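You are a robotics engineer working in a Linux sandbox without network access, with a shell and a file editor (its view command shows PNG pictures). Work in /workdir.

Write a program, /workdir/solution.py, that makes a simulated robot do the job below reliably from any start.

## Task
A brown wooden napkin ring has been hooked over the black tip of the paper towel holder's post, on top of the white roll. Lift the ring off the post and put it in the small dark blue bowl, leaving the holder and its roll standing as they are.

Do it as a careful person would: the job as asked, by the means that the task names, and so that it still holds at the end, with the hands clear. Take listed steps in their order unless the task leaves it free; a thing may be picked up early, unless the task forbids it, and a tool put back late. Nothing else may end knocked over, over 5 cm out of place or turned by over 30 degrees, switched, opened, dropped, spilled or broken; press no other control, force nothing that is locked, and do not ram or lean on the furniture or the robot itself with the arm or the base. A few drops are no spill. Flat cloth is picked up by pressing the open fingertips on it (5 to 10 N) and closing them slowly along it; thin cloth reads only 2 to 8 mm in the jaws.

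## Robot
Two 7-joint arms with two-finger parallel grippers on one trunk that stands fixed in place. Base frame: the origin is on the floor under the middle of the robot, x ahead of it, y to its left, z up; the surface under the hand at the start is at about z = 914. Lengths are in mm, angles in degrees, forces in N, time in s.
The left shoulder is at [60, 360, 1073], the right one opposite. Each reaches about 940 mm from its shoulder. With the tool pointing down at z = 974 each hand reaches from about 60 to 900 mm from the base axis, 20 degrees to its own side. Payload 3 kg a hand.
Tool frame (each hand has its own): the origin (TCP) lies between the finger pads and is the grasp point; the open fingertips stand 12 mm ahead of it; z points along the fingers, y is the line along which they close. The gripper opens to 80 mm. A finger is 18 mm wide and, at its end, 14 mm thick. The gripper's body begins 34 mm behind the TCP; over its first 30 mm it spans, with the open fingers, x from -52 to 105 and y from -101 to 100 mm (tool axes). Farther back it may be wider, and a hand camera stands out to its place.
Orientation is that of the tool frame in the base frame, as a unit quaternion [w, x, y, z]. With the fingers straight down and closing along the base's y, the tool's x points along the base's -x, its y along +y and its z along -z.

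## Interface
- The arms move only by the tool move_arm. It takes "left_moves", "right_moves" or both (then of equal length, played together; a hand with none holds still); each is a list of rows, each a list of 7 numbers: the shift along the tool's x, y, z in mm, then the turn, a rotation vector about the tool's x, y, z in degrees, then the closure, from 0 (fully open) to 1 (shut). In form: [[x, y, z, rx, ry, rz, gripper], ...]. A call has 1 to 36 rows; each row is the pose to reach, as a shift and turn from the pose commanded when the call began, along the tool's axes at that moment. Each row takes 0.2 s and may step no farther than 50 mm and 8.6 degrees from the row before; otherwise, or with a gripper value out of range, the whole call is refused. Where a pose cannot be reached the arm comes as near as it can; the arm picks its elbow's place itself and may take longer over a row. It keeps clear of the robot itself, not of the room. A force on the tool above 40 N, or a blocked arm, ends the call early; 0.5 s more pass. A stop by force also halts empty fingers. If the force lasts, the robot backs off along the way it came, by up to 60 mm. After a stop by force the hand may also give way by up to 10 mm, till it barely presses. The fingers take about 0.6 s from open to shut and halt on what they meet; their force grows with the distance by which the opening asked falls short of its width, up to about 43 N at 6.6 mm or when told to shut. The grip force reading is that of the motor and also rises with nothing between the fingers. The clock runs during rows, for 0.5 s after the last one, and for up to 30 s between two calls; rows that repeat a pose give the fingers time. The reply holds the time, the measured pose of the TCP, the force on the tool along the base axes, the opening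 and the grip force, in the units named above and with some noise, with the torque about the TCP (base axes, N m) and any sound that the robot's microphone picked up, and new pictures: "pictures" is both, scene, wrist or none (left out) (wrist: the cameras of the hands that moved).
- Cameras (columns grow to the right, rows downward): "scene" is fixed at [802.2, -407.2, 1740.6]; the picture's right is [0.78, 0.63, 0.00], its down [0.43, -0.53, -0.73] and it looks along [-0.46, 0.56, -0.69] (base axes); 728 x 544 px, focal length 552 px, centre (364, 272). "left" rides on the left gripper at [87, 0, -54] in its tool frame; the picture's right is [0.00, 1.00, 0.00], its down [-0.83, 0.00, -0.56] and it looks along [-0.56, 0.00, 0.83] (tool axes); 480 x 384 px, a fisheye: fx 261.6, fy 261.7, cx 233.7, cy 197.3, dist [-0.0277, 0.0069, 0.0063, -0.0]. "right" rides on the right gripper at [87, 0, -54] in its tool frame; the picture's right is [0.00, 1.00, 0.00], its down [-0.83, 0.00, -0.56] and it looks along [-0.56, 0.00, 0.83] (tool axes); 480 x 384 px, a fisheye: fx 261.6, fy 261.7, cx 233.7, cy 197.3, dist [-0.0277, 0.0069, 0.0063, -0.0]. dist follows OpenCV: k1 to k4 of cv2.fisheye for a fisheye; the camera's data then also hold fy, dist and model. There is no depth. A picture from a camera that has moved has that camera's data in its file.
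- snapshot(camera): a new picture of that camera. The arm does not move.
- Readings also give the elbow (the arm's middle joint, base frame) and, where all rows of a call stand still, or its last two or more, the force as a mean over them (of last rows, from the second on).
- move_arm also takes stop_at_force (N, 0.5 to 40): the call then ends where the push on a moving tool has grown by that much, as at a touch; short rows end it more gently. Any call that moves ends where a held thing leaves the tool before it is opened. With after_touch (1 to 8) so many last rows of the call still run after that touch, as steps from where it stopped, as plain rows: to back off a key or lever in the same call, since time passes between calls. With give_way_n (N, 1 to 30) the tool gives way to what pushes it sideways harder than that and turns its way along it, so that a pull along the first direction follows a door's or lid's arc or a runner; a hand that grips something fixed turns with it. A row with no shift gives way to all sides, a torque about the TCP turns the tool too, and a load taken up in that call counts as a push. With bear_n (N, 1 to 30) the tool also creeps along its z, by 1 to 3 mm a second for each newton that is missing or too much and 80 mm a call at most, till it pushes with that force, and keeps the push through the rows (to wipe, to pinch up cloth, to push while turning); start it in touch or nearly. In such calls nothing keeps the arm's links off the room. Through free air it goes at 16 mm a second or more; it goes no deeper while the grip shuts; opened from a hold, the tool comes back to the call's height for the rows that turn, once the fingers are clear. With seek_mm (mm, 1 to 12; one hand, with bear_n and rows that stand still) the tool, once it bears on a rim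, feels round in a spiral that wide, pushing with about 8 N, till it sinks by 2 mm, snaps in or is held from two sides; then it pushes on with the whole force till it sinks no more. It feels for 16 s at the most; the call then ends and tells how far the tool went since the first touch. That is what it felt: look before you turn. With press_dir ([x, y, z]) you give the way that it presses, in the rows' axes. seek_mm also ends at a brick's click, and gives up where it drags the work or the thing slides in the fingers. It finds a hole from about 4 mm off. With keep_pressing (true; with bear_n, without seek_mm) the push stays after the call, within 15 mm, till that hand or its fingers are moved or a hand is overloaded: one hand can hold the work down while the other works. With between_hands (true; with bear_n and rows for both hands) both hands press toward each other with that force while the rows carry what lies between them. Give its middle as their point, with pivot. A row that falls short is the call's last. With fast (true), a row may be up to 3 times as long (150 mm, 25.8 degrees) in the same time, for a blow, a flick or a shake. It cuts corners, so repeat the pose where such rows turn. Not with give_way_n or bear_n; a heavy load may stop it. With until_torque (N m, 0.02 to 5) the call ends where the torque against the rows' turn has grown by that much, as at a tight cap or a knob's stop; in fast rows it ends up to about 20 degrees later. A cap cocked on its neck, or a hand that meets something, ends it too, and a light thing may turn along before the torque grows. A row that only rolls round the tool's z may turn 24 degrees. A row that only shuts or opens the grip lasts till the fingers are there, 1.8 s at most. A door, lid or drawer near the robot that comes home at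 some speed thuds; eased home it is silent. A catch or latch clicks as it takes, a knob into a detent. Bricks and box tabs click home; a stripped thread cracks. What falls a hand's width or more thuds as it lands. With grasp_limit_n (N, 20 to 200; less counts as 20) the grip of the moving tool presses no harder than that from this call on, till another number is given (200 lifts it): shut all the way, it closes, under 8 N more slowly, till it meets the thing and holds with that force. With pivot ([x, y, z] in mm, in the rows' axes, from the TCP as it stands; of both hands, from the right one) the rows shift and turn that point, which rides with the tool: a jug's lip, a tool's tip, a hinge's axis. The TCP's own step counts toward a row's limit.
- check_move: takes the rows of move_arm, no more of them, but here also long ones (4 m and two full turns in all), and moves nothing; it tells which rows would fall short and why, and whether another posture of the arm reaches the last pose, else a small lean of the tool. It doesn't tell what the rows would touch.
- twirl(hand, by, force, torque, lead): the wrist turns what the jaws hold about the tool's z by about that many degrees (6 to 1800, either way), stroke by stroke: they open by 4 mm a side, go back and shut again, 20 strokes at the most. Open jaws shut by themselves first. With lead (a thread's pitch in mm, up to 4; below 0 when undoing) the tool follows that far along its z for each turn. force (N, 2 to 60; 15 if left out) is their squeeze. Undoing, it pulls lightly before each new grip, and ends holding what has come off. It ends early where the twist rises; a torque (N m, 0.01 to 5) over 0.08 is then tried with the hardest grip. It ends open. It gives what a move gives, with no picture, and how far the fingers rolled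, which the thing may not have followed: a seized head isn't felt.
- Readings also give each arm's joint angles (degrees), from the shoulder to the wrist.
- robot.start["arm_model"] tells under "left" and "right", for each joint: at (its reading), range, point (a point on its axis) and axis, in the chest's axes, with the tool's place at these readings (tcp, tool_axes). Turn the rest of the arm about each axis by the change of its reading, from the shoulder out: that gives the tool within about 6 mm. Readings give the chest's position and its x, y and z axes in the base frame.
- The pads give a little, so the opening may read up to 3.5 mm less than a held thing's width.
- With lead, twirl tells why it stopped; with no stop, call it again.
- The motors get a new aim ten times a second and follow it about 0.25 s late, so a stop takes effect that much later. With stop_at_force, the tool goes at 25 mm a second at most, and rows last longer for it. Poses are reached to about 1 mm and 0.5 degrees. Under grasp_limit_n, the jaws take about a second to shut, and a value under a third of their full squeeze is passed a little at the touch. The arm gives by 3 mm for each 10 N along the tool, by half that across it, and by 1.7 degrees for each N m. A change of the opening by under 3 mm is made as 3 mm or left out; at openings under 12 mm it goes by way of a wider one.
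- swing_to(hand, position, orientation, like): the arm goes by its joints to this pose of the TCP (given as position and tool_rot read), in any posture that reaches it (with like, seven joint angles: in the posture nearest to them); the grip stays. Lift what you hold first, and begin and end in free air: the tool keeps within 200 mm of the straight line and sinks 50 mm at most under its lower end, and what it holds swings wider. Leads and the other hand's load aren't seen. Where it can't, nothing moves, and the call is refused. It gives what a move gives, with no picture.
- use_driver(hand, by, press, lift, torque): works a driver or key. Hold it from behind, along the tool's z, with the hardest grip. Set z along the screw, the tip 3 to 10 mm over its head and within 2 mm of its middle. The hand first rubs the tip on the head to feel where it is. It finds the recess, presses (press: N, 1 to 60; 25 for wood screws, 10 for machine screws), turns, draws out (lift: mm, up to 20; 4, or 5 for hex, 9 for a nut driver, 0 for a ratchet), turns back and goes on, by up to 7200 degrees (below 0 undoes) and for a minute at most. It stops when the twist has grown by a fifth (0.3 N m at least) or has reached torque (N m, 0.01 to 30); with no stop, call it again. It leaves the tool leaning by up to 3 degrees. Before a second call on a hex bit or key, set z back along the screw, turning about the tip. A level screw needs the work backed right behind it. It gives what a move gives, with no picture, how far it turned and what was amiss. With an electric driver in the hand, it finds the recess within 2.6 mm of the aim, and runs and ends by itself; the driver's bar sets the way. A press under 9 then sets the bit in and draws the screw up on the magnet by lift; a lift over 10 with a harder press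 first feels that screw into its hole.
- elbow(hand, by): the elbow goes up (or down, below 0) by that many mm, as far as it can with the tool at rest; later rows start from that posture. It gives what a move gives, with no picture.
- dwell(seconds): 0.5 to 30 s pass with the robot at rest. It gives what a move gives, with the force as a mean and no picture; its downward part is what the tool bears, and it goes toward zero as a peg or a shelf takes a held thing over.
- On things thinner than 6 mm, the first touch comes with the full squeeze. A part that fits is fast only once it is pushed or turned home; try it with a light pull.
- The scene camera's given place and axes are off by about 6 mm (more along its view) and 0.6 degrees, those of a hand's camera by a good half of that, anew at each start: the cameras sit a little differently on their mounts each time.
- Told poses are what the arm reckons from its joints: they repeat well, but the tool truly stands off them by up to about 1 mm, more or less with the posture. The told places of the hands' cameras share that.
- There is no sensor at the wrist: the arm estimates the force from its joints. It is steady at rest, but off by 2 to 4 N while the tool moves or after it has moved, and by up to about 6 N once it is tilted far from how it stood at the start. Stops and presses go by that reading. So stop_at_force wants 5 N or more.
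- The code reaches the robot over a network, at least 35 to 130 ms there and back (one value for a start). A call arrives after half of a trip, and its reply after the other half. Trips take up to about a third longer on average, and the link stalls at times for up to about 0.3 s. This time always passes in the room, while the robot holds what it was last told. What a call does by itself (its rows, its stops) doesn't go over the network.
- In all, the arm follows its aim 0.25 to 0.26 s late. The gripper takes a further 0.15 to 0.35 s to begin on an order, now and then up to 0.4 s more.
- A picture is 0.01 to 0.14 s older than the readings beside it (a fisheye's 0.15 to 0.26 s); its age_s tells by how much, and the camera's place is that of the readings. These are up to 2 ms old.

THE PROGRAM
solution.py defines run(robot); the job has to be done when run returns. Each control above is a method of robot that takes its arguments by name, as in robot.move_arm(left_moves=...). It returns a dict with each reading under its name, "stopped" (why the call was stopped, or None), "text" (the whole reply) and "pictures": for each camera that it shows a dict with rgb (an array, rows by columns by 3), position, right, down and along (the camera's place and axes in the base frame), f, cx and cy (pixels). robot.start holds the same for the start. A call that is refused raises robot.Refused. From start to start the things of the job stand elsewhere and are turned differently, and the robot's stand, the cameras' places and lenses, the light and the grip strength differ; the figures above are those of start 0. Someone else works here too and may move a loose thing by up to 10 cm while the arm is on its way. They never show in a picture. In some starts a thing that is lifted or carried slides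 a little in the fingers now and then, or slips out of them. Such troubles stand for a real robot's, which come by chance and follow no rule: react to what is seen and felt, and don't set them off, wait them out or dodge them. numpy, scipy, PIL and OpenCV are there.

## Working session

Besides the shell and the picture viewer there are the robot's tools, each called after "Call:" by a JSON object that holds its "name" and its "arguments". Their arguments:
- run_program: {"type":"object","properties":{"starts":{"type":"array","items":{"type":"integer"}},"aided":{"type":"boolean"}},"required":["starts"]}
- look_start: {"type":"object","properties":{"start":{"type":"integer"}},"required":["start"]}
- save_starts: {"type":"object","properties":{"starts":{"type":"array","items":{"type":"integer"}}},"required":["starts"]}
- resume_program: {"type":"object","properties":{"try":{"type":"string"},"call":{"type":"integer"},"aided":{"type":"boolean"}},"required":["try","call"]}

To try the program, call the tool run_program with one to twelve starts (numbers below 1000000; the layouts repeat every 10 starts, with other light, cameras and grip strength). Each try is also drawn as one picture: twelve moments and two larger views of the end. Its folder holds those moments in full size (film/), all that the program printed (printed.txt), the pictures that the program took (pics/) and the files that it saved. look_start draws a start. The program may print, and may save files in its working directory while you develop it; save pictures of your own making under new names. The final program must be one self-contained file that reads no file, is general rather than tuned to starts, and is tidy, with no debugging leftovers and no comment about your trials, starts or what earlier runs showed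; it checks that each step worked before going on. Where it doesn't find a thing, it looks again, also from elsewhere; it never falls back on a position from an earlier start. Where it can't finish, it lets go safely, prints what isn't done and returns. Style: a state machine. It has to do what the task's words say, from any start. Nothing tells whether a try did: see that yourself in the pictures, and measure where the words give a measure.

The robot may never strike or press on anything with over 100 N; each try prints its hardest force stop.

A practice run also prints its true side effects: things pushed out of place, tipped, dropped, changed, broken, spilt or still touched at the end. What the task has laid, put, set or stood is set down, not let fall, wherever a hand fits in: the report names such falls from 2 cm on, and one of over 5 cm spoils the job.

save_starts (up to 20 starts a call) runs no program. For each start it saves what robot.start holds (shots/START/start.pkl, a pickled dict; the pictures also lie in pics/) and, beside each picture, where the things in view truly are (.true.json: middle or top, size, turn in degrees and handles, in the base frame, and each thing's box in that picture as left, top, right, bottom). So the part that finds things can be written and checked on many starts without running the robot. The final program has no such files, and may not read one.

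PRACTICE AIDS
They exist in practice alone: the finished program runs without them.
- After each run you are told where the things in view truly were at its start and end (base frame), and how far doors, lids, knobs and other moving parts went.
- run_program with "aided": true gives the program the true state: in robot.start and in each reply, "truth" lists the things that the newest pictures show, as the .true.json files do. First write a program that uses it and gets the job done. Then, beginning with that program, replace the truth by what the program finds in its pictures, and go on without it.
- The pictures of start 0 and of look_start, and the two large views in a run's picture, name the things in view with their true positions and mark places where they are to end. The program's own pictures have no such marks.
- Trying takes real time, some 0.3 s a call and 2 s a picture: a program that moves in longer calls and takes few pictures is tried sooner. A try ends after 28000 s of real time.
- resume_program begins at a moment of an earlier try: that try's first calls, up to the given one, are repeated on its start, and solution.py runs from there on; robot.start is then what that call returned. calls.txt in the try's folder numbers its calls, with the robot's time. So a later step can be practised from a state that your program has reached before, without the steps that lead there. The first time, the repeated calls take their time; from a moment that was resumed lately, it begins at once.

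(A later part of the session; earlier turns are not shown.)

Call:
{"name": "run_program", "arguments": {"starts": [1000,2111,3222,4333,5444,6555,7666,8777,9888,10999,54321,987658]}}

```text
start 1000: the program ran to its end; ended at 35 s after 31 calls; force stops 0; side effects: none; picture: runs/019_start1000/film.png
truly, at the start (base frame, mm): napkin ring middle [560.0, 140.0, 1209.0], turned -90.0 degrees; dark blue bowl middle [447.0, -58.0, 942.0], turned -53.0 degrees; pink straw cup lid middle [668.0, -90.0, 1135.0], turned -90.0 degrees; pink straw cup middle [668.0, -90.0, 1009.0], turned -90.0 degrees; paper towel roll middle [560.0, 140.0, 1059.0], turned -90.0 degrees
truly, at the end (base frame, mm): napkin ring middle [443.0, -62.0, 933.0], turned -101.0 degrees; dark blue bowl middle [447.0, -58.0, 942.0], turned -53.0 degrees; pink straw cup lid middle [668.0, -90.0, 1135.0], turned -90.0 degrees; paper towel roll middle [560.0, 140.0, 1059.0], turned -90.0 degrees; pink straw cup middle [668.0, -90.0, 1009.0], turned -90.0 degrees; paper towel holder middle [560.0, 140.0, 1064.0], turned -90.0 degrees
  0.0 s  survey
  0.0 s  approach
  7.5 s  enclose
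 10.9 s  close
 12.9 s  lift
 15.8 s  carry
 19.0 s  lower
 23.0 s  touch_down
 27.8 s  release
 29.2 s  withdraw
 34.3 s  survey
 34.3 s  finish
Done: the ring lies in the bowl.

start 2111: the program ran to its end; ended at 35 s after 31 calls; force stops 0; side effects: none; picture: runs/019_start2111/film.png
truly, at the start (base frame, mm): napkin ring middle [610.0, 90.0, 1209.0], turned -90.0 degrees; dark blue bowl middle [669.0, -105.0, 942.0], turned -24.0 degrees; paper towel roll middle [610.0, 90.0, 1059.0], turned -90.0 degrees
truly, at the end (base frame, mm): napkin ring middle [663.0, -107.0, 933.0], turned -104.0 degrees; dark blue bowl middle [669.0, -105.0, 942.0], turned -24.0 degrees; pink straw cup lid middle [868.0, -140.0, 1135.0], turned -90.0 degrees; paper towel roll middle [610.0, 90.0, 1059.0], turned -90.0 degrees; pink straw cup middle [868.0, -140.0, 1009.0], turned -90.0 degrees; bottle of dish soap cap middle [990.0, -120.0, 1149.0], turned -90.0 degrees; paper towel holder middle [610.0, 90.0, 1064.0], turned -90.0 degrees; bottle of dish soap middle [990.0, -120.0, 1028.0], turned -90.0 degrees; steel mixing bowl middle [695.0, -397.0, 976.0], turned -90.0 degrees
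truly, parts that move: kitchen sink hot tap turns from 0 (shut) to 85 (open) degrees: 0 at the start, 0 to 0 on the way, 0 at the end; cutlery top drawer slides from 0 (shut) to 380 (open) mm: 0 at the start, 0 to 0 on the way, 0 at the end
  0.0 s  survey
  0.0 s  approach
  8.6 s  enclose
 12.1 s  close
 14.1 s  lift
 17.0 s  carry
 20.1 s  lower
 24.0 s  touch_down
 28.6 s  release
 30.0 s  withdraw
 35.0 s  survey
 35.0 s  finish
Done: the ring lies in the bowl.

start 3222: the program ran to its end; ended at 38 s after 32 calls; force stops 0; side effects: none; picture: runs/019_start3222/film.png
truly, at the start (base frame, mm): napkin ring middle [610.0, 140.0, 1209.0], turned -90.0 degrees; dark blue bowl middle [483.0, -58.0, 942.0], turned 91.0 degrees; pink straw cup lid middle [735.0, -90.0, 1135.0], turned -90.0 degrees
truly, at the end (base frame, mm): napkin ring middle [479.0, -60.0, 933.0], turned -98.0 degrees; dark blue bowl middle [483.0, -58.0, 942.0], turned 91.0 degrees; pink straw cup lid middle [735.0, -90.0, 1135.0], turned -90.0 degrees; paper towel roll middle [610.0, 140.0, 1059.0], turned -90.0 degrees; pink straw cup middle [735.0, -90.0, 1009.0], turned -90.0 degrees; paper towel holder middle [610.0, 140.0, 1064.0], turned -90.0 degrees
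  0.0 s  survey
  0.0 s  approach
  8.5 s  enclose
 12.3 s  close
 14.5 s  lift
 17.3 s  carry
 20.5 s  lower
 25.5 s  touch_down
 31.0 s  release
 32.8 s  withdraw
 38.2 s  survey
 38.2 s  finish
Done: the ring lies in the bowl.

start 4333: the program ran to its end; ended at 36 s after 31 calls; force stops 0; side effects: none; picture: runs/019_start4333/film.png
truly, at the start (base frame, mm): napkin ring middle [610.0, 90.0, 1209.0], turned -90.0 degrees; dark blue bowl middle [548.0, -107.0, 942.0], turned 53.0 degrees
truly, at the end (base frame, mm): napkin ring middle [543.0, -109.0, 933.0], turned -106.0 degrees; dark blue bowl middle [548.0, -107.0, 942.0], turned 53.0 degrees; pink straw cup lid middle [738.0, -140.0, 1135.0], turned -90.0 degrees; paper towel roll middle [610.0, 90.0, 1059.0], turned -90.0 degrees; pink straw cup middle [738.0, -140.0, 1009.0], turned -90.0 degrees; paper towel holder middle [610.0, 90.0, 1064.0], turned -90.0 degrees
  0.0 s  survey
  0.0 s  approach
  8.6 s  enclose
 12.1 s  close
 14.1 s  lift
 16.9 s  carry
 20.0 s  lower
 24.1 s  touch_down
 28.8 s  release
 30.5 s  withdraw
 35.7 s  survey
 35.7 s  finish
Done: the ring lies in the bowl.

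start 5444: the program ran to its end; ended at 38 s after 32 calls; force stops 0; side effects: none; picture: runs/019_start5444/film.png
truly, at the start (base frame, mm): napkin ring middle [560.0, 140.0, 1209.0], turned -90.0 degrees; dark blue bowl middle [527.0, -37.0, 942.0], turned 60.0 degrees; paper towel roll middle [560.0, 140.0, 1059.0], turned -90.0 degrees
truly, at the end (base frame, mm): napkin ring middle [523.0, -38.0, 933.0], turned -100.0 degrees; dark blue bowl middle [527.0, -37.0, 942.0], turned 60.0 degrees; pink straw cup lid middle [704.0, -90.0, 1135.0], turned -90.0 degrees; paper towel roll middle [560.0, 140.0, 1059.0], turned -90.0 degrees; pink straw cup middle [704.0, -90.0, 1009.0], turned -90.0 degrees; paper towel holder middle [560.0, 140.0, 1064.0], turned -90.0 degrees; bottle of dish soap cap middle [940.0, -70.0, 1149.0], turned -90.0 degrees
truly, parts that move: cutlery top drawer slides from 0 (shut) to 380 (open) mm: 0 at the start, 0 to 0 on the way, 0 at the end
  0.0 s  survey
  0.0 s  approach
  8.6 s  enclose
 12.1 s  close
 14.3 s  lift
 17.3 s  carry
 20.3 s  lower
 25.6 s  touch_down
 30.6 s  release
 32.2 s  withdraw
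 37.4 s  survey
 37.4 s  finish
Done: the ring lies in the bowl.

start 6555: the program ran to its end; ended at 42 s after 34 calls; force stops 0; side effects: none; picture: runs/019_start6555/film.png
truly, at the start (base frame, mm): napkin ring middle [560.0, 90.0, 1209.0], turned -90.0 degrees; dark blue bowl middle [654.0, -94.0, 942.0], turned 94.0 degrees; paper towel roll middle [560.0, 90.0, 1059.0], turned -90.0 degrees
truly, at the end (base frame, mm): napkin ring middle [647.0, -94.0, 933.0], turned -124.0 degrees; dark blue bowl middle [654.0, -94.0, 942.0], turned 94.0 degrees; pink straw cup lid middle [789.0, -140.0, 1135.0], turned -90.0 degrees; paper towel roll middle [560.0, 90.0, 1059.0], turned -90.0 degrees; pink straw cup middle [789.0, -140.0, 1009.0], turned -90.0 degrees; bottle of dish soap cap middle [940.0, -120.0, 1149.0], turned -90.0 degrees; bottle of dish soap middle [940.0, -120.0, 1028.0], turned -90.0 degrees; paper towel holder middle [560.0, 90.0, 1064.0], turned -90.0 degrees; steel mixing bowl middle [645.0, -396.0, 976.0], turned -90.0 degrees
truly, parts that move: kitchen sink hot tap turns from 0 (shut) to 85 (open) degrees: 0 at the start, 0 to 0 on the way, 0 at the end; kitchen sink tap spout turns from 0 (shut) to 60 (open) degrees: 0 at the start, 0 to 0 on the way, 0 at the end; cutlery top drawer slides from 0 (shut) to 380 (open) mm: 0 at the start, 0 to 0 on the way, 0 at the end
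  0.0 s  survey
  0.0 s  approach
  8.9 s  enclose
 12.4 s  close
 14.4 s  lift
 17.4 s  carry
 20.7 s  lower
 30.0 s  touch_down
 34.9 s  release
 36.3 s  withdraw
 41.4 s  survey
 41.4 s  finish
Done: the ring lies in the bowl.

start 7666: the program ran to its end; ended at 39 s after 31 calls; force stops 0; side effects: none; picture: runs/019_start7666/film.png
truly, at the start (base frame, mm): napkin ring middle [610.0, 40.0, 1209.0], turned -90.0 degrees; dark blue bowl middle [521.0, -122.0, 942.0], turned -101.0 degrees; paper towel roll middle [610.0, 40.0, 1059.0], turned -90.0 degrees
truly, at the end (base frame, mm): napkin ring middle [516.0, -123.0, 933.0], turned -98.0 degrees; dark blue bowl middle [521.0, -122.0, 942.0], turned -101.0 degrees; paper towel roll middle [610.0, 40.0, 1059.0], turned -90.0 degrees; pink straw cup lid middle [808.0, -190.0, 1135.0], turned -90.0 degrees; paper towel holder middle [610.0, 40.0, 1064.0], turned -90.0 degrees; pink straw cup middle [808.0, -190.0, 1009.0], turned -90.0 degrees
truly, parts that move: cutlery top drawer slides from 0 (shut) to 380 (open) mm: 0 at the start, 0 to 0 on the way, 0 at the end
  0.0 s  survey
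  0.0 s  approach
  9.2 s  enclose
 12.6 s  close
 14.9 s  lift
 18.1 s  carry
 21.2 s  lower
 26.3 s  touch_down
 31.4 s  release
 33.0 s  withdraw
 38.2 s  survey
 38.2 s  finish
Done: the ring lies in the bowl.

start 8777: the program ran to its end; ended at 41 s after 36 calls; force stops 0; side effects: none; picture: runs/019_start8777/film.png
truly, at the start (base frame, mm): napkin ring middle [560.0, 90.0, 1209.0], turned -90.0 degrees; dark blue bowl middle [513.0, -84.0, 942.0], turned -51.0 degrees; pink straw cup lid middle [734.0, -140.0, 1135.0], turned -90.0 degrees; paper towel roll middle [560.0, 90.0, 1059.0], turned -90.0 degrees; pink straw cup middle [734.0, -140.0, 1009.0], turned -90.0 degrees
truly, at the end (base frame, mm): napkin ring middle [508.0, -88.0, 933.0], turned -100.0 degrees; dark blue bowl middle [513.0, -84.0, 942.0], turned -51.0 degrees; pink straw cup lid middle [734.0, -140.0, 1135.0], turned -90.0 degrees; paper towel roll middle [560.0, 90.0, 1059.0], turned -90.0 degrees
truly, parts that move: cutlery top drawer slides from 0 (shut) to 380 (open) mm: 0 at the start, 0 to 0 on the way, 0 at the end
  0.0 s  survey
  0.0 s  approach
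  7.8 s  enclose
 11.6 s  close
 13.7 s  lift
 16.7 s  carry
 19.9 s  lower
 25.7 s  touch_down
 30.6 s  release
 32.1 s  withdraw
 37.6 s  survey
 40.1 s  finish
Done: the ring lies in the bowl.

start 9888: the program ran to its end; ended at 38 s after 31 calls; force stops 0; side effects: none; picture: runs/019_start9888/film.png
truly, at the start (base frame, mm): napkin ring middle [610.0, 40.0, 1209.0], turned -90.0 degrees; dark blue bowl middle [515.0, -118.0, 942.0], turned -90.0 degrees; paper towel roll middle [610.0, 40.0, 1059.0], turned -90.0 degrees
truly, at the end (base frame, mm): napkin ring middle [509.0, -120.0, 933.0], turned -98.0 degrees; dark blue bowl middle [515.0, -118.0, 942.0], turned -90.0 degrees; pink straw cup lid middle [680.0, -148.0, 1135.0], turned -90.0 degrees; paper towel roll middle [610.0, 40.0, 1059.0], turned -90.0 degrees; pink straw cup middle [680.0, -148.0, 1009.0], turned -90.0 degrees; paper towel holder middle [610.0, 40.0, 1064.0], turned -90.0 degrees
truly, parts that move: cutlery top drawer slides from 0 (shut) to 380 (open) mm: 0 at the start, 0 to 0 on the way, 0 at the end
  0.0 s  survey
  0.0 s  approach
  8.9 s  enclose
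 12.6 s  close
 14.7 s  lift
 17.5 s  carry
 20.6 s  lower
 25.2 s  touch_down
 30.0 s  release
 31.9 s  withdraw
 37.1 s  survey
 37.1 s  finish
Done: the ring lies in the bowl.

start 10999: the program ran to its end; ended at 37 s after 31 calls; force stops 0; side effects: none; picture: runs/019_start10999/film.png
truly, at the start (base frame, mm): napkin ring middle [610.0, 90.0, 1209.0], turned -90.0 degrees; dark blue bowl middle [557.0, -109.0, 942.0], turned -178.0 degrees
truly, at the end (base frame, mm): napkin ring middle [551.0, -113.0, 933.0], turned -100.0 degrees; dark blue bowl middle [557.0, -109.0, 942.0], turned -178.0 degrees; paper towel roll middle [610.0, 90.0, 1059.0], turned -90.0 degrees; pink straw cup lid middle [806.0, -140.0, 1135.0], turned -90.0 degrees; pink straw cup middle [806.0, -140.0, 1009.0], turned -90.0 degrees; paper towel holder middle [610.0, 90.0, 1064.0], turned -90.0 degrees
  0.0 s  survey
  0.0 s  approach
  8.6 s  enclose
 12.4 s  close
 14.4 s  lift
 17.4 s  carry
 20.4 s  lower
 24.6 s  touch_down
 29.6 s  release
 31.4 s  withdraw
 36.5 s  survey
 36.5 s  finish
Done: the ring lies in the bowl.

start 54321: the program ran to its end; ended at 34 s after 31 calls; force stops 0; side effects: none; picture: runs/019_start54321/film.png
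truly, at the start (base frame, mm): napkin ring middle [610.0, 90.0, 1209.0], turned -90.0 degrees; dark blue bowl middle [669.0, -105.0, 942.0], turned -24.0 degrees; paper towel roll middle [610.0, 90.0, 1059.0], turned -90.0 degrees
truly, at the end (base frame, mm): napkin ring middle [665.0, -107.0, 933.0], turned -104.0 degrees; dark blue bowl middle [669.0, -105.0, 942.0], turned -24.0 degrees; pink straw cup lid middle [868.0, -140.0, 1135.0], turned -90.0 degrees; paper towel roll middle [610.0, 90.0, 1059.0], turned -90.0 degrees; pink straw cup middle [868.0, -140.0, 1009.0], turned -90.0 degrees; bottle of dish soap cap middle [990.0, -120.0, 1149.0], turned -90.0 degrees; paper towel holder middle [610.0, 90.0, 1064.0], turned -90.0 degrees; bottle of dish soap middle [990.0, -120.0, 1028.0], turned -90.0 degrees; steel mixing bowl middle [695.0, -397.0, 976.0], turned -90.0 degrees
truly, parts that move: kitchen sink hot tap turns from 0 (shut) to 85 (open) degrees: 0 at the start, 0 to 0 on the way, 0 at the end; cutlery top drawer slides from 0 (shut) to 380 (open) mm: 0 at the start, 0 to 0 on the way, 0 at the end
  0.0 s  survey
  0.0 s  approach
  7.5 s  enclose
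 11.1 s  close
 13.0 s  lift
 15.7 s  carry
 18.6 s  lower
 22.6 s  touch_down
 27.3 s  release
 28.8 s  withdraw
 33.8 s  survey
 33.8 s  finish
Done: the ring lies in the bowl.

start 987658: the program ran to its end; ended at 36 s after 32 calls; force stops 0; side effects: none; picture: runs/019_start987658/film.png
truly, at the start (base frame, mm): napkin ring middle [610.0, 40.0, 1209.0], turned -90.0 degrees; dark blue bowl middle [515.0, -118.0, 942.0], turned -90.0 degrees; pink straw cup lid middle [680.0, -148.0, 1135.0], turned -90.0 degrees
truly, at the end (base frame, mm): napkin ring middle [510.0, -119.0, 933.0], turned -95.0 degrees; dark blue bowl middle [515.0, -118.0, 942.0], turned -90.0 degrees; pink straw cup lid middle [680.0, -148.0, 1135.0], turned -90.0 degrees; paper towel roll middle [610.0, 40.0, 1059.0], turned -90.0 degrees; pink straw cup middle [680.0, -148.0, 1009.0], turned -90.0 degrees; paper towel holder middle [610.0, 40.0, 1064.0], turned -90.0 degrees
truly, parts that move: cutlery top drawer slides from 0 (shut) to 380 (open) mm: 0 at the start, 0 to 0 on the way, 0 at the end
  0.0 s  survey
  0.0 s  approach
  8.1 s  enclose
 11.5 s  close
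 13.6 s  lift
 16.6 s  carry
 19.8 s  lower
 24.6 s  touch_down
 29.3 s  release
 30.7 s  withdraw
 35.7 s  survey
 35.7 s  finish
Done: the ring lies in the bowl.
```

View /workdir/runs/018_start58/film.png

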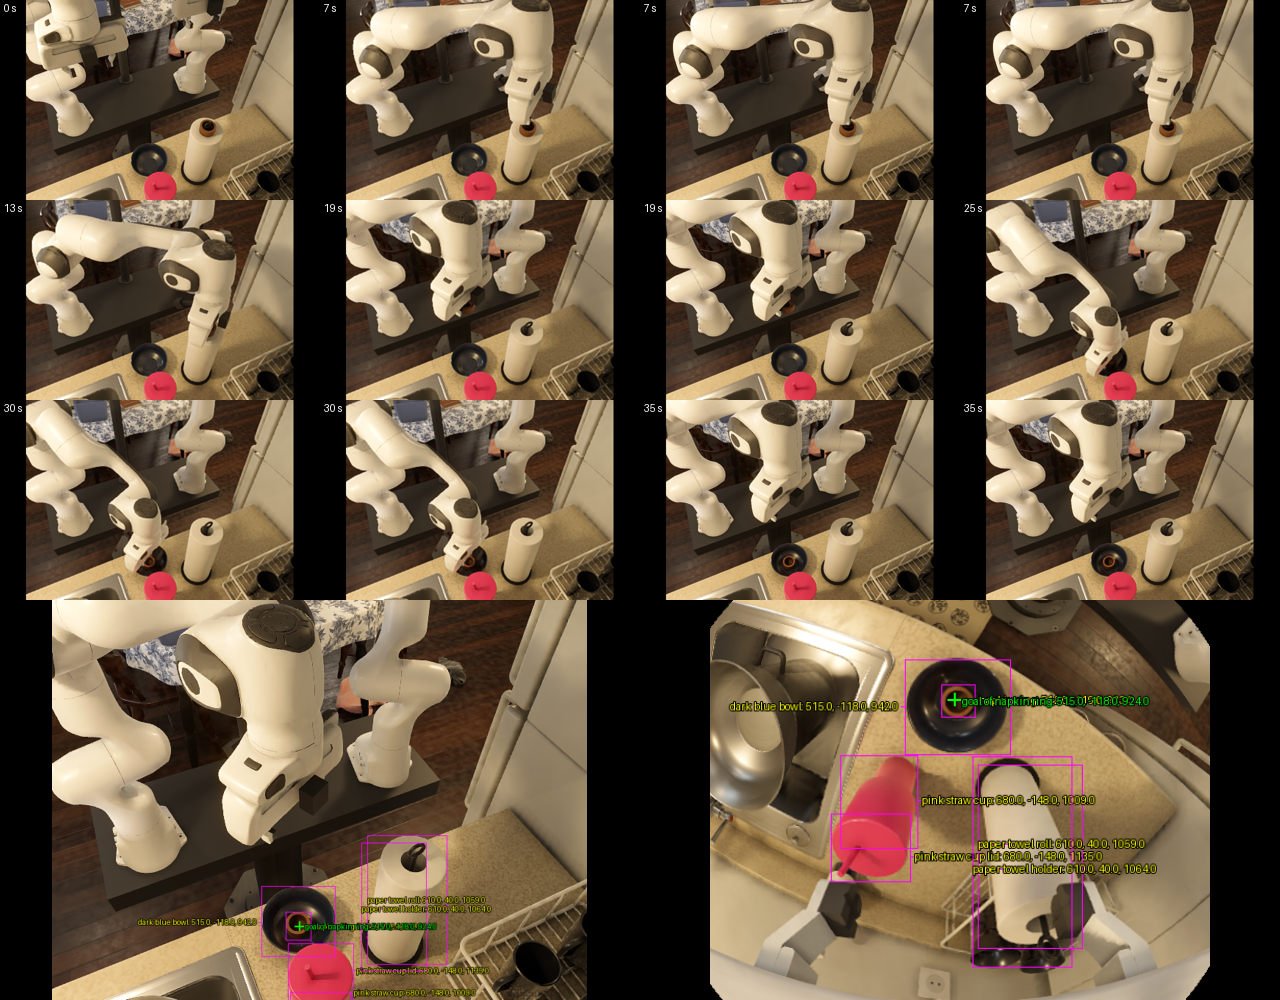

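```bash
cd /workdir; cmp solution.py runs/019_start6555/solution.py && echo "solution.py is the tested file"; cut -c1-150 runs/019_start6555/calls.txt | sed -n 12,30p; echo; cut -c1-150 runs/019_start8777/calls.txt | tail -9
```

```text
solution.py is the tested file
12 17.4 s move_arm
13 18.4 s move_arm
14 20.7 s move_arm
15 20.8 s snapshot
16 20.9 s snapshot
17 21.0 s snapshot
18 23.8 s move_arm
19 23.8 s snapshot
20 24.9 s move_arm
21 26.4 s move_arm
22 27.4 s move_arm
23 30.0 s move_arm
24 30.1 s snapshot
25 31.7 s move_arm
26 34.9 s move_arm
27 34.9 s snapshot
28 36.3 s move_arm
29 37.3 s move_arm
30 40.1 s move_arm

28 36.2 s move_arm
29 37.6 s move_arm
30 37.7 s snapshot
31 37.9 s snapshot
32 38.1 s snapshot
33 40.1 s move_arm
34 40.3 s snapshot
35 40.4 s snapshot
36 40.5 s snapshot
```

View /workdir/runs/019_start6555/film.png

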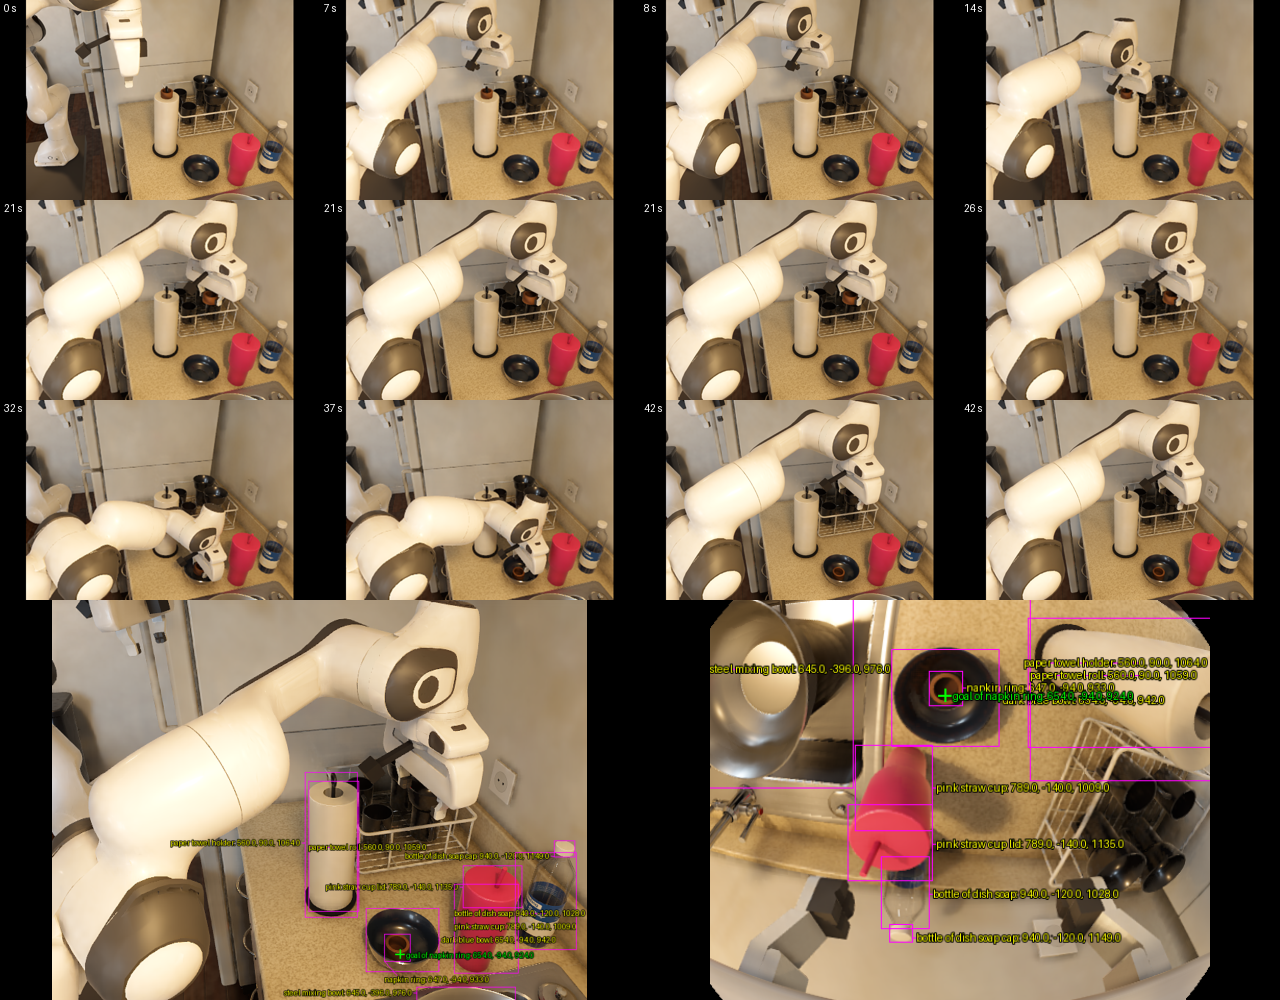

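```bash
cd /workdir; ls -d runs/018_* runs/019_* | wc -l; echo "dwell calls (made only after the jaws' width drops): $(cat runs/01[89]_*/calls.txt | grep -c dwell)"; echo "retry states: $(cat runs/01[89]_*/printed.txt | grep -cE 'lose|avoid|put_back|give_up|slipped')"; cat runs/01[89]_*/printed.txt | grep -c '^Done'; for d in runs/01[89]_*; do cmp -s solution.py $d/solution.py || echo "differs $d"; done
```

```text
24
dwell calls (made only after the jaws' width drops): 0
retry states: 48
24
```

```bash
cd /workdir; cat runs/01[89]_*/printed.txt | grep -E 'lose|avoid|put_back|give_up|slipped' | awk '{print $NF}' | sort | uniq -c
```

```text
     24 close
     24 enclose
```

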